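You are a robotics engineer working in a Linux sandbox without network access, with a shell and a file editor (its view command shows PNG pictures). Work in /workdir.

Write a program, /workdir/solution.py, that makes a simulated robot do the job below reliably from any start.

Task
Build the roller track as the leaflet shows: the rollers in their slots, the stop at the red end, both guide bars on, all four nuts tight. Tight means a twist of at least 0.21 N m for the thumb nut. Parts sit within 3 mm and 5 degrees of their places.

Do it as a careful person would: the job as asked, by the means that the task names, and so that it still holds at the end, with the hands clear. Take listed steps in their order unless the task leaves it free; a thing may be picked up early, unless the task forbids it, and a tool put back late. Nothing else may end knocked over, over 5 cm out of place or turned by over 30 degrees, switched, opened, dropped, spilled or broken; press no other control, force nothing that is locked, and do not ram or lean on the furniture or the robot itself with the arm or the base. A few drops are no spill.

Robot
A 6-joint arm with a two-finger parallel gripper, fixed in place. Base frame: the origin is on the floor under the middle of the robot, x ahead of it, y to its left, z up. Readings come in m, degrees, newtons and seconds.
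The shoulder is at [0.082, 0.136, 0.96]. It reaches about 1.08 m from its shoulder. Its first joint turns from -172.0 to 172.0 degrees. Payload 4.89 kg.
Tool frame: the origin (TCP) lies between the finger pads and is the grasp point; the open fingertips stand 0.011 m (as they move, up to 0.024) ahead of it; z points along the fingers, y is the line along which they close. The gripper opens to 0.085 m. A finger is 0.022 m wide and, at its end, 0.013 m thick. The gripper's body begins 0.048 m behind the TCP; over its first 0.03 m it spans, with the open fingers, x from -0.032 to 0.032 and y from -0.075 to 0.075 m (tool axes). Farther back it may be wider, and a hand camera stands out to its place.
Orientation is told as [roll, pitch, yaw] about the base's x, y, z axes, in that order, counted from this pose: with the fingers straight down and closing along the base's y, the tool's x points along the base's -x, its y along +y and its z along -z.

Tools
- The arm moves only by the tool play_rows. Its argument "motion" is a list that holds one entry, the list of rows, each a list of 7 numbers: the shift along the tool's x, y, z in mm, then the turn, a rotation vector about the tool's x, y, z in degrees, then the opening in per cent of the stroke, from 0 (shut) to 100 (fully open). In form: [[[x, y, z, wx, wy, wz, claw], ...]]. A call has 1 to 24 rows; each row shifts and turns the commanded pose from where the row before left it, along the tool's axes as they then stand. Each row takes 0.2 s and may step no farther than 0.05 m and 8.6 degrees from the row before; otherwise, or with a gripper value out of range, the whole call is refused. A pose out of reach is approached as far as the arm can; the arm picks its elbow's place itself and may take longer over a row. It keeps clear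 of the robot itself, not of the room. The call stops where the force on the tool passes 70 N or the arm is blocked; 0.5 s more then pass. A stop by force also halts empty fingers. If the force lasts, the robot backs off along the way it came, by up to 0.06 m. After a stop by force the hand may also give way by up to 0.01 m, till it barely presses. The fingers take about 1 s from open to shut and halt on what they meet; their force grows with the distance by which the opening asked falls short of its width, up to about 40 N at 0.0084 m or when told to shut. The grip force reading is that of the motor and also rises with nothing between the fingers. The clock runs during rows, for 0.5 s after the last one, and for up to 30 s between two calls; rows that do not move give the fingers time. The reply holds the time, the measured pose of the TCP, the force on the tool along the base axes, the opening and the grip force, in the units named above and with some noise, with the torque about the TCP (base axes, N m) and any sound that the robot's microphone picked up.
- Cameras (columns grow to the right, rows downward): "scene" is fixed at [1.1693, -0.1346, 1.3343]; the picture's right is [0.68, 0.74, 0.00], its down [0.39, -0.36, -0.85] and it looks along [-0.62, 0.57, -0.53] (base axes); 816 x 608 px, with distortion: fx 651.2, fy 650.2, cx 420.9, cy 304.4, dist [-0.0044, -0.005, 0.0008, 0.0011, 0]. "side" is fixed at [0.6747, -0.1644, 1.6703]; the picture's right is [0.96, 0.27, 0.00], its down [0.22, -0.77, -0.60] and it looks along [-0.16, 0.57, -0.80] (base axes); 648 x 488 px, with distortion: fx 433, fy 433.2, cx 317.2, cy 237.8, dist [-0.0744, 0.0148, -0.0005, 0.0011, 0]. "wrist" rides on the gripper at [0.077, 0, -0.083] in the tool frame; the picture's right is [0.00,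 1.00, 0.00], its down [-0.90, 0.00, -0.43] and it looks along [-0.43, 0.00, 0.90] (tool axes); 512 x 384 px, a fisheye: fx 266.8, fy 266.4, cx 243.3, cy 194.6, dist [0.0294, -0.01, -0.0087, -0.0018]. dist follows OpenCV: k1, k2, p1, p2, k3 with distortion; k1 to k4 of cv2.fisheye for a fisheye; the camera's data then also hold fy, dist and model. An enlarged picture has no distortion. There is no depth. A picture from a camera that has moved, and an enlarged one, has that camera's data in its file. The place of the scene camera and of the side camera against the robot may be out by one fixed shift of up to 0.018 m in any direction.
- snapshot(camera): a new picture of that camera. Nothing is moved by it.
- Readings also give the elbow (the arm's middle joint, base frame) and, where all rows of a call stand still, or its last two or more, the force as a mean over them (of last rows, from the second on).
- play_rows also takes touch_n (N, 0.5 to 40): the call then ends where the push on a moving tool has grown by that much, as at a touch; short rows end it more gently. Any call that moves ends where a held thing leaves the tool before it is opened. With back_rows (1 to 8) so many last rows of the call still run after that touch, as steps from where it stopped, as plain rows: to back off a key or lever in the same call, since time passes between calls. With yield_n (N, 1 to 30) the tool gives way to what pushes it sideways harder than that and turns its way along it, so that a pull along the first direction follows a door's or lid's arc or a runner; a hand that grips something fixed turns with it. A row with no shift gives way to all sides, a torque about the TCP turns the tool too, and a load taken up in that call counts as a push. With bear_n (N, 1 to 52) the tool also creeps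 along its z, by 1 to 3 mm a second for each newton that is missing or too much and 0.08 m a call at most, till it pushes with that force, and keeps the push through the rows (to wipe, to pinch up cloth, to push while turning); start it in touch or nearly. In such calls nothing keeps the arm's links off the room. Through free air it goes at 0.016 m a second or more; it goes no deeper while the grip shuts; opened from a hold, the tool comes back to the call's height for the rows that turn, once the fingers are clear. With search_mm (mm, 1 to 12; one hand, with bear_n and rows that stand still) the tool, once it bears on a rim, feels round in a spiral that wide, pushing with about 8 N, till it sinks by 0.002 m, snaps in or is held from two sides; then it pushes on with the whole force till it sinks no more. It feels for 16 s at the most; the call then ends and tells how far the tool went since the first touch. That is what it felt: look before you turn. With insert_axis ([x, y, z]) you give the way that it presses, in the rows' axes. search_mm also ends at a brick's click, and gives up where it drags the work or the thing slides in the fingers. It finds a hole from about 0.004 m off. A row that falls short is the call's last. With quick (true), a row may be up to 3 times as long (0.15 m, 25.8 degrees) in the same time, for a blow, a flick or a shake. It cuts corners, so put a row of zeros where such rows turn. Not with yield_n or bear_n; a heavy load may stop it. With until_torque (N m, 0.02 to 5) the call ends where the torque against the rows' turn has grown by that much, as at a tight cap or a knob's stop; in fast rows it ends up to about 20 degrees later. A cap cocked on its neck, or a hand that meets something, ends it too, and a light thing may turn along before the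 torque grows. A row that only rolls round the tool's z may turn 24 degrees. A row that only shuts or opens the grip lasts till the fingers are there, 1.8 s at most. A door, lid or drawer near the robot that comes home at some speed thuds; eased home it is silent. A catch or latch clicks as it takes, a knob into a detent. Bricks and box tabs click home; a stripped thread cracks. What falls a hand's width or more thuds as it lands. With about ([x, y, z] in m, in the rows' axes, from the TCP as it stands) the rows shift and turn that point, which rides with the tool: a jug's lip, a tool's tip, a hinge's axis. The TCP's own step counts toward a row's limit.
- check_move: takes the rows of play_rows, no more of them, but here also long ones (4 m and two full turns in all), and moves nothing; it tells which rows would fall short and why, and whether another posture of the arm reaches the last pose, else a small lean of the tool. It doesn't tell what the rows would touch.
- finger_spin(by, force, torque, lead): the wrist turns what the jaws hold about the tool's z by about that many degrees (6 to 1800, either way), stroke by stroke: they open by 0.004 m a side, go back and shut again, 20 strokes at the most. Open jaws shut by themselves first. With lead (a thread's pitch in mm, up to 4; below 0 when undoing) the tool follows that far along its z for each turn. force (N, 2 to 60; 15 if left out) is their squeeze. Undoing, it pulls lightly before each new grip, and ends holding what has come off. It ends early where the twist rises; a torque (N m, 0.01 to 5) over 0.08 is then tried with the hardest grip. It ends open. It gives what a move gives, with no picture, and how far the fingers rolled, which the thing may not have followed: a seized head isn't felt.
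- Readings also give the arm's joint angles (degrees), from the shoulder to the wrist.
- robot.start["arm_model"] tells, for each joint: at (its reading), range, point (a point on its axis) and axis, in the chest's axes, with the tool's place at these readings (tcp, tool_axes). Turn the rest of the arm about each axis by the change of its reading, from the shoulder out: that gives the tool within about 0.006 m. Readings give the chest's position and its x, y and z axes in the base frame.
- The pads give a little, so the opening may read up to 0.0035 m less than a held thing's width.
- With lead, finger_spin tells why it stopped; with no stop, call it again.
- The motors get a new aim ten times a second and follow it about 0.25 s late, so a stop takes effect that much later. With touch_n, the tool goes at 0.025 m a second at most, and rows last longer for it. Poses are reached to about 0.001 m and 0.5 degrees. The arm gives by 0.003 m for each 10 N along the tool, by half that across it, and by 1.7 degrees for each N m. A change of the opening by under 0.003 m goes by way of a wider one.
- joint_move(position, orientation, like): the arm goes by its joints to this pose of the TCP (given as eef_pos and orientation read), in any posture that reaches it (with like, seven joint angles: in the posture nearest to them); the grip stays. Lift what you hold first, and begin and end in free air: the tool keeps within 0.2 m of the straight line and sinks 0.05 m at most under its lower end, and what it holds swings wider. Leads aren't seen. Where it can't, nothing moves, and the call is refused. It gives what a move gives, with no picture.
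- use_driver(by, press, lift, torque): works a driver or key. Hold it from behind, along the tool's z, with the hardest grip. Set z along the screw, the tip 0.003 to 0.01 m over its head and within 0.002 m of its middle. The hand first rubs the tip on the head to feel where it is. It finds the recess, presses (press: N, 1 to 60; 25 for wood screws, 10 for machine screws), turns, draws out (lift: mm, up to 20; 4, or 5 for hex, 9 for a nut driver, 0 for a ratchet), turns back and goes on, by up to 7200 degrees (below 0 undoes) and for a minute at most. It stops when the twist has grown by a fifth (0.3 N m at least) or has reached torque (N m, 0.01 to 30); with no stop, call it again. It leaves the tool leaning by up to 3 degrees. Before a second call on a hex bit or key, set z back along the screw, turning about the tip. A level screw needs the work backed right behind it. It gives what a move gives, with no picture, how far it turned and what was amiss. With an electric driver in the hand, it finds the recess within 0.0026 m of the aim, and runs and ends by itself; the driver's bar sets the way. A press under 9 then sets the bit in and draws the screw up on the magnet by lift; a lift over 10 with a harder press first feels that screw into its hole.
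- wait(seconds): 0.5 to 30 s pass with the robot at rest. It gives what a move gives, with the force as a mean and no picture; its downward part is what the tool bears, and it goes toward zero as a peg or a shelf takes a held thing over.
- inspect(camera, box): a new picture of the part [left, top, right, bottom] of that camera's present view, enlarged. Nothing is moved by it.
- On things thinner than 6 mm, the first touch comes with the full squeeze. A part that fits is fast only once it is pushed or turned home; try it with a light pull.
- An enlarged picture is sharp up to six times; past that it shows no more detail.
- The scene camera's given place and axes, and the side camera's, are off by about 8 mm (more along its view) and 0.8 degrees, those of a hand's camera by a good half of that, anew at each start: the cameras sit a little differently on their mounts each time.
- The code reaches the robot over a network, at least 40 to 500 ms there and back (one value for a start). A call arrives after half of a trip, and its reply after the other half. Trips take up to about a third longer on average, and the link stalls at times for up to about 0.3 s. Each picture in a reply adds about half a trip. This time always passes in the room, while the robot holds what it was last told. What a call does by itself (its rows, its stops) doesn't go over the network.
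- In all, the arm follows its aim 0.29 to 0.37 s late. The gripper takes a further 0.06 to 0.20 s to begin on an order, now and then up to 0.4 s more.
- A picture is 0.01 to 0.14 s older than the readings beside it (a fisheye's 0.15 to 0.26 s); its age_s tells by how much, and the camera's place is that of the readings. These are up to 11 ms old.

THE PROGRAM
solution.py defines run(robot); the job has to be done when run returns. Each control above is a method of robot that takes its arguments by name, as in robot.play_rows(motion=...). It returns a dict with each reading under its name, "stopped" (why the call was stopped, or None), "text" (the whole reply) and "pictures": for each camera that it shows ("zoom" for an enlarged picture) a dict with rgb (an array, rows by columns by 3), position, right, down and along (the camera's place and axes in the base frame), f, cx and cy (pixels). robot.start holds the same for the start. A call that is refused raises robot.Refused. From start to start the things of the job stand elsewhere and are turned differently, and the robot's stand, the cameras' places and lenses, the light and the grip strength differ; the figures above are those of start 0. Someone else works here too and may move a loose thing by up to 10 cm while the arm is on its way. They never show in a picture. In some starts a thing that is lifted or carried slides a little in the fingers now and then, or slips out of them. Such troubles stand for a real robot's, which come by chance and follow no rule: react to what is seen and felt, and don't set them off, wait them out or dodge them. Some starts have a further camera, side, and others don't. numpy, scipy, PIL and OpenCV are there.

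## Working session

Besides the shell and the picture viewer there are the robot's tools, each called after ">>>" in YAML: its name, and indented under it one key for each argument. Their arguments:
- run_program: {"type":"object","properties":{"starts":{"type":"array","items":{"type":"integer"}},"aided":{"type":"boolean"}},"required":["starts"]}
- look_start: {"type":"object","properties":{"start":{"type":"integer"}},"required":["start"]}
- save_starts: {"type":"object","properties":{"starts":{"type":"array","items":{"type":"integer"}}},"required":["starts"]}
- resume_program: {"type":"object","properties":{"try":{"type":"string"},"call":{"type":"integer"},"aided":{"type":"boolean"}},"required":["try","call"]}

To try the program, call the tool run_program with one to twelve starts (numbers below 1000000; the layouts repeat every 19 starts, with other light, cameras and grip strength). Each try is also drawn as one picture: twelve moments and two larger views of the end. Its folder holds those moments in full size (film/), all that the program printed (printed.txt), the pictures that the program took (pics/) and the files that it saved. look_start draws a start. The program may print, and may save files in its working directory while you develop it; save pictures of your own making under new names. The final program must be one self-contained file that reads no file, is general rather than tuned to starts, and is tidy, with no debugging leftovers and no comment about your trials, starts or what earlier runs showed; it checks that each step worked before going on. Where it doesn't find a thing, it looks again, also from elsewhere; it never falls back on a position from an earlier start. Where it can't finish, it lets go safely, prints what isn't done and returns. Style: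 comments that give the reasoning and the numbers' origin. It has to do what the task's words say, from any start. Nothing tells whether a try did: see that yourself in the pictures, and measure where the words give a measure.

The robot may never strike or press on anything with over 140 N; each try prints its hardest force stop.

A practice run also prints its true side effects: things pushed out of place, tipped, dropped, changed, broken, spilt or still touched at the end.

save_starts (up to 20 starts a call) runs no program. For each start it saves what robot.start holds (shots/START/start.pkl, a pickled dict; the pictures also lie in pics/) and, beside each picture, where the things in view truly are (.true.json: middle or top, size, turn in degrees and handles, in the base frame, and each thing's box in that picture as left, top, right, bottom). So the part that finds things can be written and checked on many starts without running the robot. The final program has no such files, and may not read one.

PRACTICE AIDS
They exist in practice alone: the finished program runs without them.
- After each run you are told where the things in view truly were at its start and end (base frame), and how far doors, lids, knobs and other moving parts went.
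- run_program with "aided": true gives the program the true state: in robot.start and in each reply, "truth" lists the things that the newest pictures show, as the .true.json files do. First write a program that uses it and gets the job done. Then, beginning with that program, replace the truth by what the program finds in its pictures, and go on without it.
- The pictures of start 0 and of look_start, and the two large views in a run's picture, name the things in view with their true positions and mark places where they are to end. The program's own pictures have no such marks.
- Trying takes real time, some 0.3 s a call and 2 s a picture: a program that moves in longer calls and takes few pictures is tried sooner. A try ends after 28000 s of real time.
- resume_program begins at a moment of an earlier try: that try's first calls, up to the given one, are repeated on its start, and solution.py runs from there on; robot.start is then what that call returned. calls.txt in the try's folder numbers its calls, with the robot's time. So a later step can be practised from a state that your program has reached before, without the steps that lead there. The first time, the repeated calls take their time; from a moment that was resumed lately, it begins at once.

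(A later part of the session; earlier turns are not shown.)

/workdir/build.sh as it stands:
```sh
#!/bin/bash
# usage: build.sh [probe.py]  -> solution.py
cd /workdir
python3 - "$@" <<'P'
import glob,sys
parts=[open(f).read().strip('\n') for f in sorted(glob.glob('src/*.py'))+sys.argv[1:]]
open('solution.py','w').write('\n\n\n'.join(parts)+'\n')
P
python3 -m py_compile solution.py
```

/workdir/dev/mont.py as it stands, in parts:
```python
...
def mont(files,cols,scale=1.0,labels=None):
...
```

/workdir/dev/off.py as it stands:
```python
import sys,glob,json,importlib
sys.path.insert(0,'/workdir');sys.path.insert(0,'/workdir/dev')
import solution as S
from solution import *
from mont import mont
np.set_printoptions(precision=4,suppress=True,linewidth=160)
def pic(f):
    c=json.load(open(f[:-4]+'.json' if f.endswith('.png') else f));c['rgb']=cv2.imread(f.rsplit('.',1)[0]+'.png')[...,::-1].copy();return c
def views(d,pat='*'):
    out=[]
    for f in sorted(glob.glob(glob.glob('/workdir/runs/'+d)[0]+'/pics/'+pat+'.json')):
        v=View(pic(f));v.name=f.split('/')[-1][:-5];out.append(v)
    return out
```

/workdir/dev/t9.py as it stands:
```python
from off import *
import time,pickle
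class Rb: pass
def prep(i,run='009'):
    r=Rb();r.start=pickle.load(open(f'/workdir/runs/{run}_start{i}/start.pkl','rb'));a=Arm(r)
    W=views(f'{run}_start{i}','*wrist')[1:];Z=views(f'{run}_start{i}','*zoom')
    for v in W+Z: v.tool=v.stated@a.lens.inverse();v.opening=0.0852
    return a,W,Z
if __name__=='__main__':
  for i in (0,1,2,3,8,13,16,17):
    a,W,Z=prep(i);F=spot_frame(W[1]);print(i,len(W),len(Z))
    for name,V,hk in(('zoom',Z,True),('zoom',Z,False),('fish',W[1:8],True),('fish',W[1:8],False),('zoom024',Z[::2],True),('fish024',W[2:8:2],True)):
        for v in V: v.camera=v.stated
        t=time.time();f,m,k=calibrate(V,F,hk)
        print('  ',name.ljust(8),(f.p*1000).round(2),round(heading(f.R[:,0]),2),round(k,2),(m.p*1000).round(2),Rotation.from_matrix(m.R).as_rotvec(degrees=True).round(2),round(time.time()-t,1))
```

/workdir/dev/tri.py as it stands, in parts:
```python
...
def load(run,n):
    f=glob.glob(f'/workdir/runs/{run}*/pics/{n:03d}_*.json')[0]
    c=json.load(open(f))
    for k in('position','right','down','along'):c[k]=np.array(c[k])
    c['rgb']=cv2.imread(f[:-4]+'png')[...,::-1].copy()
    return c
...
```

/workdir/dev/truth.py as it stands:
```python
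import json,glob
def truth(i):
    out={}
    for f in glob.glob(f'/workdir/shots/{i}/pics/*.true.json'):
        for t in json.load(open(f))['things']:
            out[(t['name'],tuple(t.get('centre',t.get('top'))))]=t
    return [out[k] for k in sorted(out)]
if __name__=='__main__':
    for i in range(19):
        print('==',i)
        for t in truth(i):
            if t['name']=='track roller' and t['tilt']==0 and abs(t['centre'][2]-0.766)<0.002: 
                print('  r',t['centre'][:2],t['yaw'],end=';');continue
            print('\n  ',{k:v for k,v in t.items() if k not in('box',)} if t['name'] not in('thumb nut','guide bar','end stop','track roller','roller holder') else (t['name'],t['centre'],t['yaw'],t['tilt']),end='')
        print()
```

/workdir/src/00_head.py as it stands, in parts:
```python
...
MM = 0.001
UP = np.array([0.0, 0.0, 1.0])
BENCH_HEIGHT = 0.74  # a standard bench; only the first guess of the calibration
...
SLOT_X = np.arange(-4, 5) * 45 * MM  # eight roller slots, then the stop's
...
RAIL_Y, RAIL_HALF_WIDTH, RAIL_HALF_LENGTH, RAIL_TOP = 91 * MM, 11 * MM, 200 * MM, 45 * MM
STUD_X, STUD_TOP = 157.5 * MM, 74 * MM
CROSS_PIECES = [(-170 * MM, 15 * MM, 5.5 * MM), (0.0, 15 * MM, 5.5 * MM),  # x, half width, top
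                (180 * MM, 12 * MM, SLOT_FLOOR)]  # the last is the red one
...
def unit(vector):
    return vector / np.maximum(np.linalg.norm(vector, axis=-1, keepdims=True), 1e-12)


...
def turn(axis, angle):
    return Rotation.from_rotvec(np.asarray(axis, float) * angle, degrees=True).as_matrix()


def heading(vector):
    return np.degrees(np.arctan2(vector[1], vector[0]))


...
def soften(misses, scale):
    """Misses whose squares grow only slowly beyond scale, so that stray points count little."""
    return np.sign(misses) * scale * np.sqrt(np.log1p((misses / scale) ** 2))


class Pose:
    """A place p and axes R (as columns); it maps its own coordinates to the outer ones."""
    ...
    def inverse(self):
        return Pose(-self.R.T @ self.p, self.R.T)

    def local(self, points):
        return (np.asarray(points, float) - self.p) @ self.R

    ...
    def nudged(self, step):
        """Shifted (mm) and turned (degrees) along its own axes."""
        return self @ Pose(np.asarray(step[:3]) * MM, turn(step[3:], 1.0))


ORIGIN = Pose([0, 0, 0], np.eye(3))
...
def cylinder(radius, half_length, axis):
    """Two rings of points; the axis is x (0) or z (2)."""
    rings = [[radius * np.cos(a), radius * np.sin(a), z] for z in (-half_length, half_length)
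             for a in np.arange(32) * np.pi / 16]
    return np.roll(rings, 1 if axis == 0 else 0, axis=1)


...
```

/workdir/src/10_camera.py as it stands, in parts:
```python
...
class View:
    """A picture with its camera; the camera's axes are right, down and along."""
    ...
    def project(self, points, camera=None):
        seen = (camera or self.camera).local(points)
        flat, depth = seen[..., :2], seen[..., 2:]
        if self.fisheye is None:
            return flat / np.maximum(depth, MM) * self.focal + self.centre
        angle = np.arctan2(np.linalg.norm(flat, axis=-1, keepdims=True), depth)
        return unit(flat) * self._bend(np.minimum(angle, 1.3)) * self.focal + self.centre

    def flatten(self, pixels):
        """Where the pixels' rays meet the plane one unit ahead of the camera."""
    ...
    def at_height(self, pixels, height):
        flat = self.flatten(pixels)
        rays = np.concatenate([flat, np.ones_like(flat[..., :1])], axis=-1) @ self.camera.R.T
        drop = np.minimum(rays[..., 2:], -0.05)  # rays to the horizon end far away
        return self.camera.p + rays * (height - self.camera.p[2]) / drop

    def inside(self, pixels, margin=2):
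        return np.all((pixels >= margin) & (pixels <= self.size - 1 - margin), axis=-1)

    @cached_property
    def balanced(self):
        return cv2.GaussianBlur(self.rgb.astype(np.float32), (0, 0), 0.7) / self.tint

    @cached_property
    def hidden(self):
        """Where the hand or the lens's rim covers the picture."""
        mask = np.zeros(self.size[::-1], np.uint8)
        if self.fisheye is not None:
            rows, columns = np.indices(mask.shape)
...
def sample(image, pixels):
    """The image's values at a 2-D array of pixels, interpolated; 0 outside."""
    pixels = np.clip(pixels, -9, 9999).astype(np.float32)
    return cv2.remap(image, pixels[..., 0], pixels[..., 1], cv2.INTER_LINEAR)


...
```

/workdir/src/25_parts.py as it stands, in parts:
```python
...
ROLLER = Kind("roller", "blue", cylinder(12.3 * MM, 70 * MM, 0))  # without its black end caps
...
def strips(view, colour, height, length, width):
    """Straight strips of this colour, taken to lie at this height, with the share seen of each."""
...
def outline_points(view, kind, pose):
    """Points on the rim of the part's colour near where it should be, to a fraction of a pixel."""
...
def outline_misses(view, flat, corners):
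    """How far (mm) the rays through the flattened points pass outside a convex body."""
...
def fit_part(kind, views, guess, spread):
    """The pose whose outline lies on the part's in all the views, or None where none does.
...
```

View /workdir/view/a.png

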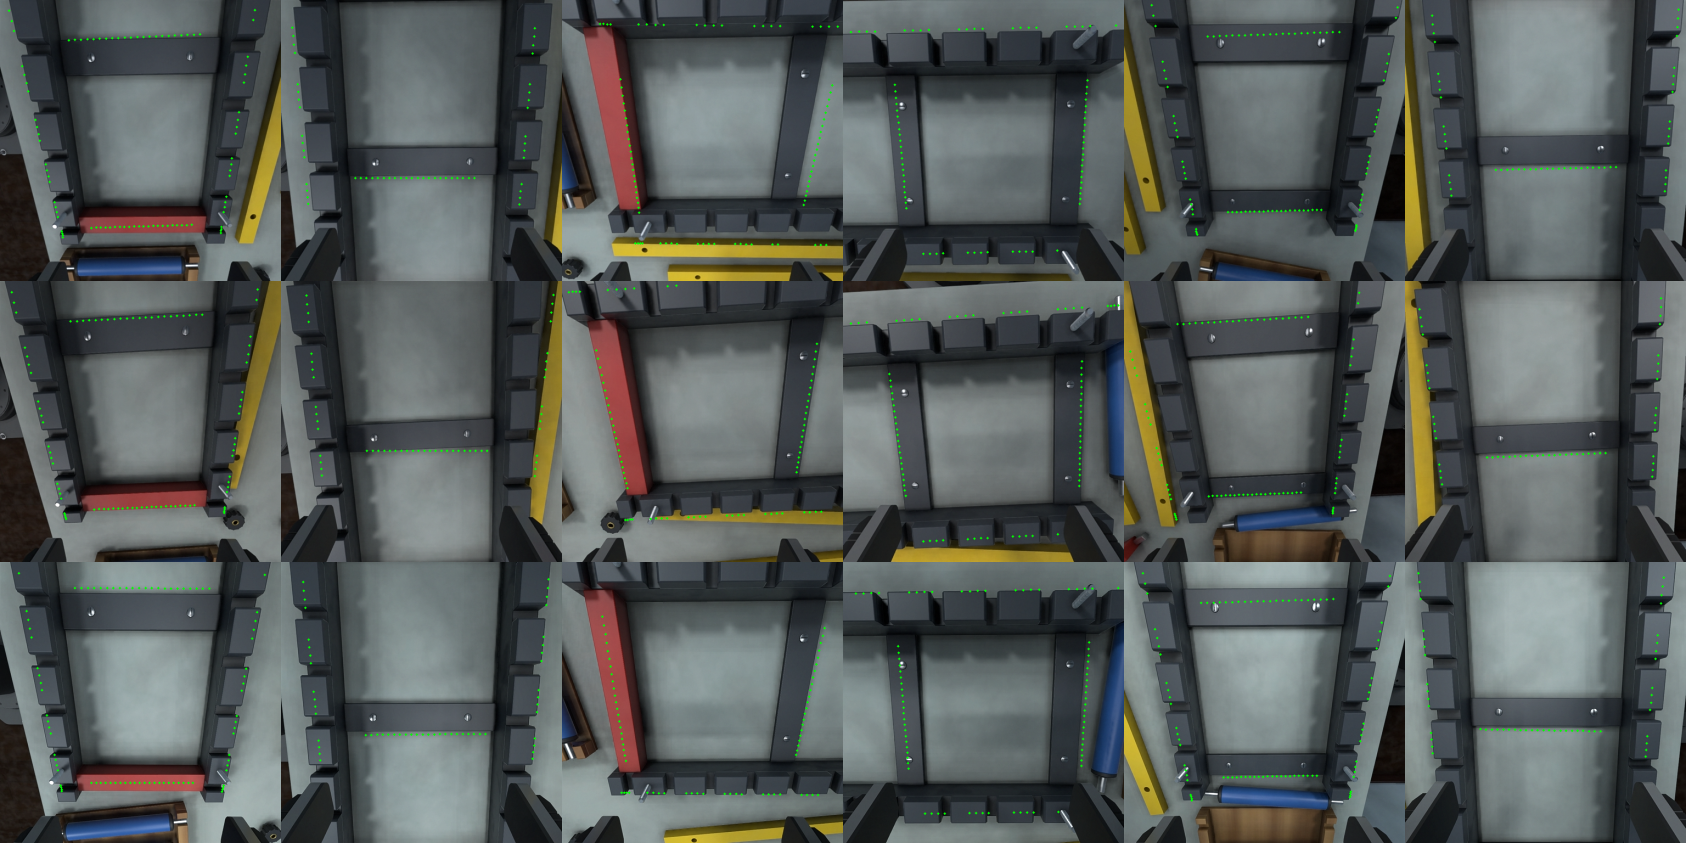

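```bash
cd /workdir && cat > src/30_frame.py <<'EOF'
# ---------------------------------------------------------------------------- the frame

def frame_boxes():
    """The rails' teeth and the cross pieces, each as (x from, x to, y from, y to, height)."""
    mouth = 6 * MM  # half a slot's width at the top of its chamfers
    starts = [-RAIL_HALF_LENGTH, *(SLOT_X + mouth)]
    ends = [*(SLOT_X - mouth), RAIL_HALF_LENGTH]
    teeth = [(x0, x1, y - RAIL_HALF_WIDTH, y + RAIL_HALF_WIDTH, RAIL_TOP)
             for y in (-RAIL_Y, RAIL_Y) for x0, x1 in zip(starts, ends)]
    return teeth, [(x - half, x + half, -RAIL_INNER, RAIL_INNER, top) for x, half, top in CROSS_PIECES]


def frame_edges(view, frame):
    """Points on the frame's outline against the bench in this view, and their outward normals.

    A side that faces away from the camera ends in its top edge, any other at the bench.
    """
    teeth, crosses = frame_boxes()
    edges = [([x, y, top], [0, side, 0]) for x0, x1, y0, y1, top in teeth
             for y, side in ((y0, -1), (y1, 1)) for x in np.linspace(x0, x1, 6)[1:-1]
             if abs(y) > RAIL_Y or not any(c0 < x < c1 for c0, c1, *_ in crosses)]
    edges += [([x, y, top], [side, 0, 0]) for x0, x1, y0, y1, top in crosses
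              for x, side in ((x0, -1), (x1, 1)) for y in np.linspace(y0, y1, 26)[2:-2]]
    points, normals = np.array(edges, float).swapaxes(0, 1)
    points[:, 2] *= np.sum((points - frame.local(view.camera.p)) * normals, axis=1) > 0
    seen = view.sees(frame(points), 8)
    return points[seen], normals[seen]


def align_frame(view, frame, gap, xs, heights=(0,), yaws=(0,)):
    """Of these shifts (mm) and turns, the one with most contrast across the edges, and that."""
    points, normals = frame_edges(view, frame)
    if len(points) < 40:
        return frame, 0.0
    grey = np.log(view.rgb.min(axis=2).astype(np.float32) + 10)  # only the bench is light in all
    places = [frame.nudged([x, y, z, 0, 0, yaw]) for x, y, z, yaw in itertools.product(xs, xs, heights, yaws)]
    outer, inner = (sample(grey, view.project([place(points + side * gap * MM * normals)
                                               for place in places])) for side in (1, -1))
    contrast = np.tanh((outer - inner) / 0.3).sum(axis=1)
    return places[np.argmax(contrast)], contrast.max()


def spot_frame(view):
    """The frame as it appears in one picture from above, or None.

    Any red strip may be its cross piece; the right one has the frame's edges running from it.
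    The height is left free: it takes up the camera's error along its view.
    """
    x, _, top = CROSS_PIECES[-1]
    steps = np.arange(-3, 4)
    found = []
    for strip, _ in strips(view, "red", BENCH_HEIGHT + top, 2 * RAIL_INNER, 24 * MM):
        for side in (-90, 90):
            R = turn(UP, heading(strip.R[:, 0]) + side)
            guess = Pose([*strip.p[:2], BENCH_HEIGHT] - x * R[:, 0], R)
            found.append(align_frame(view, guess, 8, 7 * steps, (-10, 0, 10), 2 * steps))
    frame, contrast = max(found, key=lambda entry: entry[1], default=(None, 0.0))
    if contrast < 120:  # of about 250 edge points
        return None
    for gap in (5, 3):
        frame, _ = align_frame(view, frame, gap, gap * steps / 2, gap * steps[1:-1], gap * steps / 8)
    return frame


def match_edges(view, frame, reach):
    """For each top edge's point, the nearby step from dark to light; shade blurs the low edges.

    Gives the points in the frame's axes, the pixels found and the edges' normals there.
    """
    points, normals = frame_edges(view, frame)
    points, normals = points[points[:, 2] > 0], normals[points[:, 2] > 0]
    pixels = view.project(frame(points))
    along = unit(view.project(frame(points + np.cross(UP, normals) * MM)) - pixels)
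    across = along[:, ::-1] * [1, -1]
    outward = view.project(frame(points + normals * MM)) - pixels
    across *= np.sign(np.sum(across * outward, axis=1))[:, None]
    span = max(3, int(reach * view.focal[0] / np.linalg.norm(view.camera.p - frame.p)))
    steps = np.arange(-span, span + 1)
    green = cv2.GaussianBlur(view.rgb[..., 1].astype(np.float32), (0, 0), 1.0)  # red is dark here
    lines = pixels[:, None] + across[:, None] * steps[:, None]
    profile = sample(green, lines)
    slope = np.gradient(profile, axis=1)
    peak = np.argmax(slope[:, 1:-1] * np.exp(-(steps[1:-1] / span) ** 2), axis=1) + 1
    rows = np.arange(len(points))
    before, top, after = (slope[rows, peak + k] for k in (-1, 0, 1))
    offset = steps[peak] + 0.5 * (after - before) / np.maximum(2 * top - before - after, 1e-3)
    good = (top > 0.07 * profile[rows, peak]) & (top > 3) & (top >= np.maximum(before, after))
    good &= view.inside(lines[:, 0]) & view.inside(lines[:, -1])
    return points[good], (pixels + across * offset[:, None])[good], across[good]


def calibrate(views, apparent, bench):
    """Fits the frame's place and the wrist camera's mounting error to the frame's edges.

    Gives the frame, the camera's true pose within its stated one, and the share of edge points
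    that agree to 0.3 mm. Views that are turned against each other tell the two apart.
    """
    def unpack(x):
        place = Pose([*apparent.p[:2], bench], apparent.R).nudged([x[0], x[1], 0, 0, 0, x[2]])
        return place, ORIGIN.nudged(x[3:9])

    def misses(x):
        place, mount = unpack(x)
        found = []
        for view, (points, pixels, normals) in zip(views, matches):
            miss = np.sum((view.project(place(points), view.stated @ mount) - pixels) * normals, 1)
            distance = np.linalg.norm(place(points) - view.stated.p, axis=1)
            found.append((miss + x[9]) / view.focal[0] * distance / MM)  # blur fattens dark things
        return np.concatenate(found)

    # The mounting is good to about 5 mm and half a degree, which holds it where views don't.
    spread = np.array([99, 99, 99, 5, 5, 5, 0.5, 0.5, 0.5, 0.3])
    x = np.zeros(10)
    places = []  # until the mounting is known, each view shows the frame somewhere else
    for view in views:
        view.camera = view.stated
        place, _ = align_frame(view, apparent, 5, np.arange(-24, 25, 3))
        steps = np.arange(-2, 3)
        places.append(align_frame(view, place, 2, 1.5 * steps, 3 * steps, 0.4 * steps)[0])
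    for reach in (3, 2.5, 1.5):
        matches = [match_edges(view, place, reach * MM) for view, place in zip(views, places)]
        for scale in (10 * reach, reach / 2, reach / 8):
            x = least_squares(lambda x: np.concatenate([soften(misses(x), scale), 0.2 * x / spread]),
                              x, max_nfev=30).x
        place, mount = unpack(x)
        places = [place] * len(views)
        for view in views:
            view.camera = view.stated @ mount
    return place, mount, np.mean(np.abs(misses(x)) < 0.3)
EOF
python3 - <<'EOF'
s=open('src/00_head.py').read()
s=s.replace("STUD_X, STUD_TOP","RAIL_INNER = RAIL_Y - RAIL_HALF_WIDTH\nSTUD_X, STUD_TOP",1)
open('src/00_head.py','w').write(s)
s=open('src/10_camera.py').read()
s=s.replace('''    @cached_property
    def balanced''','''    def sees(self, points, margin=2):
        pixels = self.project(points)
        column, row = np.moveaxis(np.clip(np.round(pixels), 0, self.size - 1).astype(int), -1, 0)
        return self.inside(pixels, margin) & ~self.hidden[row, column]

    @cached_property
    def balanced''')
open('src/10_camera.py','w').write(s)
s=open('dev/t9.py').read()
s=s[:s.index("if __name__")]+'''if __name__=='__main__':
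  for i in (0,1,2,3,8,13,16,17):
    a,W,Z=prep(i);t=time.time();F0=spot_frame(W[0]);F=spot_frame(W[1]);print(i,F0.p,round(heading(F0.R[:,0]),1),F.p,round(heading(F.R[:,0]),1),round(align_frame(W[0],F0,8,[0])[1]),round(align_frame(W[1],F,8,[0])[1]),round(time.time()-t,1))
    for name,V in(('zoom',Z),('fish',W[1:8]),('zoom024',Z[::2]),('zoom135',Z[1::2])):
        t=time.time();f,m,k=calibrate(V,F,0.74)
        print('  ',name.ljust(8),(f.p[:2]*1000).round(2),round(heading(f.R[:,0]),2),round(k,2),(m.p*1000).round(1),Rotation.from_matrix(m.R).as_rotvec(degrees=True).round(2),round(time.time()-t,1))
'''
open('dev/t9.py','w').write(s)
EOF
./build.sh; cd dev; python3 t9.py
```

```text
0 [0.4545 0.4473 0.75  ] -44.5 [0.4525 0.4458 0.75  ] -44.6 213 225 5.9
   zoom     [455.41 442.54] -44.98 0.89 [-2.9 -4.6 10.3] [ 0.38 -0.25  0.25] 0.8
   fish     [455.5 442.6] -44.98 0.81 [-1.6 -4.8  9.6] [ 0.2  -0.44  0.16] 1.7
   zoom024  [455.51 442.63] -45.01 0.83 [-2.4 -5.  10.1] [ 0.3  -0.37  0.26] 0.4
   zoom135  [455.41 442.59] -44.67 0.96 [-2.7 -5.5  9.9] [ 0.22 -0.26 -0.1 ] 0.4
1 [0.5287 0.4488 0.738 ] -44.8 [0.5264 0.4487 0.74  ] -45.1 222 231 2.4
   zoom     [526.23 442.18] -44.92 0.92 [-4.2 -3.9 -1.2] [ 0.17  0.04 -0.19] 0.9
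   fish     [526.45 442.16] -44.95 0.85 [-3.4 -3.9 -1.7] [ 0.02 -0.07 -0.15] 1.3
   zoom024  [526.22 442.18] -44.92 0.88 [-4.  -4.4 -1. ] [ 0.1   0.02 -0.19] 0.5
   zoom135  [526.31 442.34] -44.77 0.95 [-4.1 -4.4 -1.4] [ 0.04  0.04 -0.34] 0.4
2 [0.4577 0.4427 0.747 ] -44.9 [0.457  0.4424 0.744 ] -45.1 175 176 2.0
   zoom     [455.98 441.58] -44.96 0.89 [-0.3 -4.3  5.4] [ 0.09  0.17 -0.24] 0.6
   fish     [455.96 441.66] -44.97 0.8 [ 1.1 -3.7  4.3] [ 0.05 -0.01 -0.26] 1.1
   zoom024  [455.92 441.57] -44.82 0.94 [-0.6 -4.1  5.3] [ 0.11  0.32 -0.32] 0.4
   zoom135  [455.88 441.71] -44.87 0.92 [ 0.1 -4.6  4.9] [ 0.02  0.11 -0.41] 0.4
3 [0.4951 0.4795 0.74  ] -44.9 [0.4952 0.4817 0.738 ] -44.6 147 177 2.3
   zoom     [492.28 477.03] -44.9 0.86 [-0.3 -2.4 -2.1] [ 0.19 -0.2   0.22] 1.0
   fish     [492.39 476.99] -44.89 0.76 [ 0.7 -2.1 -3.2] [ 0.07 -0.35  0.1 ] 1.7
   zoom024  [492.31 477.09] -45.03 0.9 [-0.6 -2.6 -1.7] [ 0.17 -0.22  0.39] 0.5
   zoom135  [492.34 477.02] -44.67 0.88 [-0.3 -2.3 -2.4] [ 0.24 -0.17 -0.06] 0.4
8 [0.3842 0.3651 0.74  ] -45.2 [0.3864 0.365  0.743 ] -44.7 212 210 2.1
   zoom     [385.1  371.48] -45.01 0.73 [2.9 1.3 3.3] [-0.02  0.45  0.19] 0.9
   fish     [385.24 371.39] -45.11 0.8 [3.6 0.9 2.7] [-0.24  0.38  0.21] 1.5
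   zoom024  [385.17 371.52] -45.0 0.94 [2.6 0.5 3.8] [-0.13  0.54  0.19] 0.4
   zoom135  [384.94 371.61] -44.7 0.95 [3.  0.4 2.6] [-0.18  0.47 -0.18] 0.4
13 [0.4933 0.4725 0.738 ] -45.4 [0.4917 0.4712 0.738 ] -45.1 220 227 2.7
   zoom     [491.84 477.65] -44.97 0.81 [0.6 6.2 0.2] [ 0.39  0.66 -0.2 ] 0.6
   fish     [491.91 477.74] -45.02 0.79 [ 2.3  6.2 -0.4] [ 0.25  0.4  -0.22] 1.4
   zoom024  [491.88 477.63] -45.05 0.94 [0.9 5.3 0.4] [ 0.27  0.57 -0.16] 0.4
   zoom135  [491.67 477.86] -44.93 0.97 [ 0.6  5.4 -0.5] [ 0.19  0.67 -0.28] 0.4
16 [0.4217 0.3354 0.74  ] -45.1 [0.4196 0.337  0.74  ] -45.1 207 218 2.8
   zoom     [420.63 335.44] -44.97 0.87 [-3.   0.8 -1.2] [ 0.07  0.29 -0.19] 1.2
   fish     [420.78 335.22] -45.05 0.78 [-2.6  0.6 -2.3] [-0.12  0.24 -0.13] 2.3
   zoom024  [420.62 335.45] -44.75 0.97 [-4.3  0.5 -0.8] [ 0.05  0.67 -0.25] 0.6
   zoom135  [420.56 335.68] -44.52 0.97 [-2.9  0.  -1.6] [-0.04  0.32 -0.67] 0.6
17 [0.351  0.4065 0.75  ] -45.2 [0.348  0.4059 0.75  ] -45.0 205 237 5.2
   zoom     [349.33 406.99] -45.03 0.78 [ 0.2 -0.  10.8] [ 0.63  0.13 -0.09] 1.0
   fish     [349.38 407.08] -45.04 0.77 [ 1.6 -0.3  9.9] [ 0.42 -0.05 -0.19] 2.0
   zoom024  [349.52 407.06] -45.21 0.88 [-0.4 -0.8 11. ] [0.53 0.17 0.11] 0.7
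   zoom135  [348.84 407.43] -44.24 0.84 [ 0.1 -1.9 10.6] [ 0.44  0.23 -0.93] 0.6
```

```bash
cd /workdir/dev; cat > t11.py <<'EOF'
from t9 import *
for i in (0,8,13,17):
    a,W,Z=prep(i);F=spot_frame(W[1]);f,m,k=calibrate(Z,F,0.74);print(i,k)
    for v,w in zip(Z,W[2:8]):
        w.camera=w.stated@m
        d=w.stated.inverse()@v.stated
        print('  dstated',(d.p*1000).round(2),Rotation.from_matrix(d.R).as_rotvec(degrees=True).round(3),end=' ')
        for u in(v,w):
            P,px,n=match_edges(u,f,1.5*MM)
            miss=np.sum((u.project(f(P))-px)*n,1)/u.focal[0]*np.linalg.norm(f(P)-u.camera.p,axis=1)*1000
            key=np.where(P[:,2]>0.04,np.round(P[:,1]*1000),1000+np.round(P[:,0]*1000))
            print({int(k):round(float(np.median(miss[key==k])),2) for k in np.unique(key) if (key==k).sum()>5},end=' | ')
        print()
EOF
python3 t11.py
```

```text
0 0.8901408450704226
  dstated [0. 0. 0.] [-0.     0.002  0.003] {-102: 0.06, 102: 0.09, 985: 0.52, 1192: 0.24} | {-102: -0.23, 102: 0.21, 985: -0.15, 1192: 0.95} | 
  dstated [0. 0. 0.] [0. 0. 0.] {-102: 0.0, 102: -0.05, 1015: -0.19} | {-102: -0.22, 102: 0.14, 1015: -0.01} | 
  dstated [0. 0. 0.] [-0.     0.003  0.001] {102: -0.28, 985: 0.14} | {102: 0.09, 815: -0.2, 985: 0.37, 1192: -0.0} | 
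  dstated [-0.07 -0.09  0.08] [0. 0. 0.] {-102: 0.01, 102: 0.44, 815: 0.05, 1015: 0.18} | {-102: -0.19, 102: 0.9, 815: 0.4, 1015: -0.13} | 
  dstated [0. 0. 0.] [0. 0. 0.] {-102: 0.12, 102: -0.1, 815: 0.2, 1015: 0.19} | {-102: 0.36, 102: -0.42, 815: 0.83} | 
  dstated [-0.07  0.07  0.01] [0. 0. 0.] {-102: 0.07, 102: 0.06, 985: -0.79} | {-102: 0.1, 102: -0.16, 815: 1.06, 985: 0.21} | 
8 0.7272727272727273
  dstated [0. 0. 0.] [-0.003 -0.    -0.002] {-102: -0.29, 102: -0.24, 985: -0.25, 1192: 0.04} | {-102: -0.84, 102: 0.1, 1192: 0.9} | 
  dstated [0. 0. 0.] [0. 0. 0.] {-102: -0.19, 102: -0.24, 985: -0.74, 1015: -0.69} | {-102: -0.36, 102: 0.05, 985: -0.57, 1015: -0.27} | 
  dstated [0. 0. 0.] [0. 0. 0.] {102: -0.19, 985: 0.07, 1192: -0.17} | {102: 0.19, 815: -0.37, 985: 0.46} | 
  dstated [0. 0. 0.] [ 0.003 -0.     0.004] {-102: -0.45, 102: -0.03, 815: -0.25, 1015: -0.24} | {-102: -0.58, 102: 0.32, 815: 0.27, 1015: -0.48} | 
  dstated [0. 0. 0.] [ 0.001 -0.003 -0.003] {-102: 0.05, 102: -0.64, 815: -0.03, 1015: -0.21} | {-102: 0.24, 102: -0.82} | 
  dstated [ 0.    0.02 -0.1 ] [0. 0. 0.] {-102: -0.26, 102: -0.27} | {-102: 0.02, 102: -0.39, 985: 0.27} | 
13 0.8081761006289309
  dstated [0. 0. 0.] [ 0.003 -0.    -0.   ] {-102: -0.25, 102: -0.29, 985: -0.13, 1192: -0.01} | {-102: -0.44, 102: -0.03, 1192: 0.41} | 
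  dstated [0. 0. 0.] [-0.003 -0.    -0.   ] {-102: -0.1, 102: -0.46, 985: -0.85, 1015: -0.43} | {-102: -0.3, 102: 0.01, 985: -0.9, 1015: -0.04} | 
  dstated [0. 0. 0.] [0. 0. 0.] {102: -0.13, 985: -0.1, 1192: -0.16} | {102: 0.09, 815: -0.55, 985: 0.31, 1192: -0.36} | 
  dstated [0. 0. 0.] [ 0.    -0.001  0.004] {-102: -0.2, 102: -0.13, 815: -0.69, 1015: -0.18} | {-102: -0.3, 815: 0.2, 1015: -0.48} | 
  dstated [0. 0. 0.] [0. 0. 0.] {-102: -0.12, 102: -0.24, 815: -0.23, 1015: -0.18} | {-102: 0.25, 102: -0.81, 815: 0.49} | 
  dstated [0. 0. 0.] [0. 0. 0.] {-102: -0.53, 102: -0.48} | {-102: -0.07, 102: -0.81, 985: 0.02} | 
17 0.7784090909090909
  dstated [0. 0. 0.] [-0.002  0.002  0.   ] {-102: -0.09, 102: -0.17, 985: 0.63, 1192: -0.02} | {-102: -0.34, 102: 0.11, 1192: 0.38} | 
  dstated [0. 0. 0.] [0.    0.004 0.   ] {-102: -0.06, 102: -0.05, 1015: -0.51} | {-102: -0.36, 102: 0.15, 1015: -0.02} | 
  dstated [0. 0. 0.] [0. 0. 0.] {102: -0.48, 985: -0.04, 1192: 0.09} | {102: -0.17, 815: -0.1, 985: 0.39, 1192: -0.22} | 
  dstated [0. 0. 0.] [-0.     0.    -0.004] {-102: -0.13, 102: 0.15, 815: -0.15, 1015: -0.03} | {-102: -0.36, 102: 0.31, 815: 0.18, 1015: -0.31} | 
  dstated [0. 0. 0.] [0. 0. 0.] {-102: 0.27, 102: -0.48, 815: 0.04, 1015: -0.01} | {-102: 0.71, 102: -0.81, 815: 0.81} | 
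  dstated [-0.    0.02 -0.1 ] [ 0.002 -0.002  0.   ] {-102: -0.33, 102: -0.12} | {-102: 0.02, 102: -0.32, 815: 0.89, 985: -0.24} | 
```

```bash
cd /workdir/dev; cat > t12.py <<'EOF'
from t9 import *
for i in (0,8,13,17):
    a,W,Z=prep(i);print(i,W[0].focal,W[0].centre,W[0].fisheye,Z[0].focal,Z[0].centre,Z[1].focal,Z[1].centre)
    D=[]
    for v,w in zip(Z,W[2:8]):
        px=np.dstack(np.meshgrid(np.arange(512),np.arange(512)));fl=v.flatten(px)
        q=w.project(w.camera(np.dstack([fl,np.ones((512,512))]))).astype(np.float32)
        A=cv2.remap(w.rgb[...,1].astype(np.float32),q[...,0],q[...,1],cv2.INTER_CUBIC);B=cv2.GaussianBlur(v.rgb[...,1].astype(np.float32),(0,0),1.5)
        M=np.eye(2,3,dtype=np.float32);M=cv2.findTransformECC(B[20:-20,20:-20],A[20:-20,20:-20],M,cv2.MOTION_AFFINE)[1]
        D.append([*(M@[236,236,1]-236),(M[0,0]-1)*100,(M[1,1]-1)*100])
    print(np.round(D,2).T)
EOF
python3 t12.py
```

```text
0 [266.8 266.4] [243.3 194.6] [ 0.0294 -0.01   -0.0087 -0.0018] [373.3 373.3] [258.8 381.9] [404.5 404.5] [251.8 312.5]
[[-0.43 -0.08 -0.65 -0.75 -0.56 -0.8 ]
 [ 8.78 -0.48  0.3  -0.28  0.22 -0.61]
 [-0.49  0.27  0.01  0.09  0.08  0.11]
 [-5.44  0.13 -0.42  0.06 -0.59  0.07]]
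8 [266.8 266.4] [243.3 194.6] [ 0.0294 -0.01   -0.0087 -0.0018] [373.3 373.3] [258.8 381.9] [403.5 403.5] [258.8 314.7]
[[-0.54 -0.35 -0.67 -0.78 -1.37 -0.69]
 [ 0.52 -0.43  1.48 -0.47 10.6  -0.8 ]
 [ 0.04  0.17 -0.03  0.12 -0.65  0.14]
 [-0.59  0.28 -1.04  0.17 -7.59  0.18]]
13 [266.8 266.4] [243.3 194.6] [ 0.0294 -0.01   -0.0087 -0.0018] [373.3 373.3] [254.2 381.7] [405.2 405.2] [258.7 310.4]
[[-0.39 -0.31 -0.37 -0.72 -1.08 -0.78]
 [ 0.41 -0.4   1.44 -0.4  11.02 -0.63]
 [ 0.06  0.18 -0.1   0.19 -0.64  0.16]
 [-0.47  0.04 -1.    0.1  -7.44  0.09]]
17 [266.8 266.4] [243.3 194.6] [ 0.0294 -0.01   -0.0087 -0.0018] [373.1 373.1] [261.3 382.1] [403.5 403.5] [254.1 314.5]
[[-0.17 -0.32 -0.62 -0.76 -0.66 -0.65]
 [10.28 -0.5   0.46 -0.53  0.44 -0.66]
 [-0.35  0.18  0.03  0.11  0.05  0.09]
 [-6.1   0.1  -0.42  0.09 -0.66  0.12]]
```

```bash
cd /workdir/dev; cat > t13.py <<'EOF'
from t9 import *
D={}
for i in (0,1,2,3,8,13,16,17):
    a,W,Z=prep(i);F=spot_frame(W[1]);f,m,k=calibrate(Z,F,0.74)
    for u in Z:
        P,px,n=match_edges(u,f,1.5*MM)
        Q=f.local(u.at_height(px,0.74+P[:,2:3]));c=f.local(u.camera.p)
        for p,q in zip(P,Q):
            ax=1 if p[2]>0.04 else 0
            key=round(p[ax]*1000)
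            D.setdefault((ax,key),[]).append(((p[ax]-c[ax])/(c[2]-p[2]),(q[ax]-p[ax])*1000))
for k in sorted(D):
    d=np.array(D[k]);print(k,len(d),[(round(float(t),1),round(float(np.median(d[np.abs(d[:,0]-t)<0.05,1])),2)) for t in np.arange(-.8,.81,.1) if (np.abs(d[:,0]-t)<0.05).sum()>8])
v=Z[3];cv2.imwrite('../view/a.png',cv2.resize(np.clip(v.rgb[50:300,230:512,::-1]*1.5,0,255).astype(np.uint8),None,fx=3,fy=3,interpolation=cv2.INTER_CUBIC))
EOF
python3 t13.py
```

```text
(0, -185) 286 [(-0.5, 0.05), (-0.4, -0.16)]
(0, -15) 375 [(-0.5, 0.05), (-0.3, 0.09), (-0.2, -0.03), (-0.1, -0.75), (-0.0, -0.78)]
(0, 15) 461 [(0.1, 0.62), (0.2, 0.19), (0.3, -0.01), (0.4, 0.07)]
(0, 192) 269 [(0.4, 0.03), (0.5, -0.05), (0.6, -0.29)]
(1, -102) 687 [(-0.6, 0.06), (-0.5, -0.04), (-0.4, -0.09)]
(1, 102) 682 [(0.4, 0.04), (0.5, 0.09), (0.6, 0.02)]
```

```bash
cd /workdir; python3 - <<'EOF'
s=open('src/30_frame.py').read()
s=s.replace('''    """For each top edge's point, the nearby step from dark to light; shade blurs the low edges.

    Gives the points in the frame's axes, the pixels found and the edges' normals there.
    """
    points, normals = frame_edges(view, frame)
    points, normals = points[points[:, 2] > 0], normals[points[:, 2] > 0]
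''','''    """For the edge points, the nearby step from dark to light.

    Gives the points in the frame's axes, the pixels found and the edges' normals there.
    """
    points, normals = frame_edges(view, frame)
    rays = unit(points - frame.local(view.camera.p))
    crisp = np.sum(rays * normals, axis=1) > 0.22  # top edges that hide the shade at their foot
    points, normals = points[crisp], normals[crisp]
''')
open('src/30_frame.py','w').write(s)
EOF
./build.sh; cd dev; cat > t14.py <<'EOF'
from t9 import *
Z=views('008_start1','*zoom');a,W,Z9=prep(1)
for v in Z[:14]: v.tool=v.stated@a.lens.inverse();v.opening=0.0852
F=spot_frame(W[1]);f,m,k=calibrate(Z[:8],F,0.74);print(f.p,heading(f.R[:,0]),m.p,k)
bays=np.array([[[x, y, 0.0] for x in (-0.11, -0.06, 0.06, 0.11) for y in (-0.04, 0.04)]])
t=np.median(sample(W[1].rgb,W[1].project(f(bays)))[0],axis=0);t=t/t[1];print(t)
V=[]
for v in Z[8:14]:
    u=View(pic(f'/workdir/runs/008_start1/pics/{v.name}.png'),t);u.camera=u.stated@m;u.tool=v.tool;u.opening=v.opening;V.append(u)
ims=[]
for k,(P,yaw) in enumerate((([0.75,0.231,0.766],44),([0.926,0.143,0.7523],33),([0.179,0.706,0.756],9))):
    vs=V[2*k:2*k+2];g=Pose(P,turn(UP,yaw))
    p=fit_part(ROLLER,vs,g,np.array([8,5,10,.01,5,5]));print(p and (p.p,heading(p.R[:,0])))
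    p=p or g
    out=[(v,v.flatten(outline_points(v,ROLLER,p))) for v in vs]
    r=least_squares(lambda x:np.concatenate([soften(outline_misses(v,fl,p.nudged([*x[:3],0,*x[3:5]])(cylinder((12.3+x[5])*MM,(70+x[6])*MM,0))),0.5) for v,fl in out]),np.zeros(7),diff_step=None)
    print(r.x,p.nudged([*r.x[:3],0,*r.x[3:5]]).p)
    for v in vs:
        im=np.clip(v.rgb[...,::-1]*1.3,0,255).astype(np.uint8)
        for q in outline_points(v,ROLLER,p): im[int(q[1]+.5),int(q[0]+.5)]=(0,255,0)
        for q in v.project(p(ROLLER.body)): im[min(511,max(0,int(q[1]+.5))),min(511,max(0,int(q[0]+.5)))]=(0,0,255)
        ims.append(im)
cv2.imwrite('../view/a.png',mont(ims[:3],3,1))
EOF
python3 t14.py
```

```text
[0.5264 0.442  0.74  ] -44.93386535192175 [-0.0042 -0.0049 -0.0015] 0.9781659388646288
[0.9206 1.     1.0289]
None
[0. 0. 0. 0. 0. 0. 0.] [0.75  0.231 0.766]
None
[0. 0. 0. 0. 0. 0. 0.] [0.926  0.143  0.7523]
None
[0. 0. 0. 0. 0. 0. 0.] [0.179 0.706 0.756]
```

View /workdir/view/a.png

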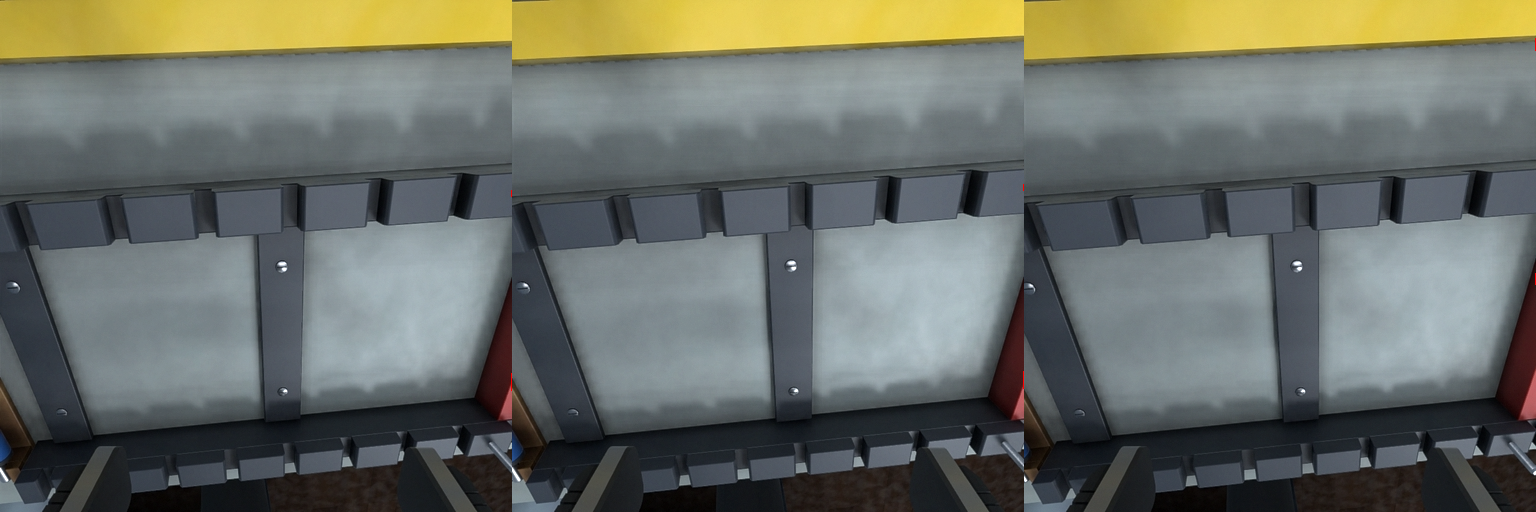

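```bash
cd /workdir/dev; cat > t15.py <<'EOF'
from t9 import *
from truth import truth
import os
def full(i):
    a,W,Z=prep(i);fn=f'/workdir/view/cal{i}.pkl'
    if not os.path.exists(fn):
        F=spot_frame(W[1]);f,m,k=calibrate(Z,F,0.74);print(i,f.p,heading(f.R[:,0]),m.p,k);pickle.dump((f.p,f.R,m.p,m.R),open(fn,'wb'))
    p,R,mp,mR=pickle.load(open(fn,'rb'));f=Pose(p,R);m=Pose(mp,mR)
    bays=np.array([[[x, y, 0.0] for x in (-0.11, -0.06, 0.06, 0.11) for y in (-0.04, 0.04)]])
    t=np.median(sample(W[1].rgb,W[1].project(f(bays)))[0],axis=0);t=(t/t[1]).astype(np.float32)
    for v in W+Z:
        v.camera=v.stated@m;v.tint=t
        for k in('balanced','hidden','colours'): v.__dict__.pop(k,None)
    return a,W,Z,f
if __name__=='__main__':
  ims=[];big=[]
  for i in (0,1,2,3,8,13,16,17):
    a,W,Z,f=full(i)
    for t in truth(i):
        if t['name']=='thumb nut':
            v=W[9];q=v.project(np.array(t['centre'])).astype(int);ims.append(np.clip(cv2.getRectSubPix(v.balanced[...,::-1].copy(),(36,36),(float(q[0]),float(q[1])))*1.4,0,255).astype(np.uint8))
    if i in(1,16): big+=[np.clip(W[k].balanced[...,::-1]*1.2,0,255).astype(np.uint8) for k in(8,9,11,12)]
  A=mont(ims,16,3.2);B=mont(big,4,0.9);cv2.imwrite('../view/a.png',np.vstack([A[:,:1840],B[:,:1840]]))
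EOF
python3 t15.py
```

```text
0 [0.4554 0.4426 0.74  ] -44.97891123012716 [-0.0031 -0.0046  0.0104] 0.8185053380782918
1 [0.5262 0.4423 0.74  ] -44.886045364430764 [-0.0042 -0.004  -0.0007] 0.9375
2 [0.456  0.4415 0.74  ] -44.95750610674897 [-0.0006 -0.004   0.0057] 0.8726591760299626
3 [0.4923 0.477  0.74  ] -44.91520580408832 [-0.0005 -0.0021 -0.0019] 0.8771929824561403
8 [0.3851 0.3715 0.74  ] -45.02650000643013 [0.0029 0.0013 0.0036] 0.944954128440367
13 [0.4918 0.4777 0.74  ] -44.966204052882105 [0.0005 0.0061 0.0007] 0.9449035812672176
16 [0.4206 0.3355 0.74  ] -44.971085485091166 [-0.0032  0.0011 -0.0008] 0.8863636363636364
17 [0.3493 0.4071 0.74  ] -45.046702407523945 [ 0.0003 -0.0001  0.0107] 0.827893175074184
```

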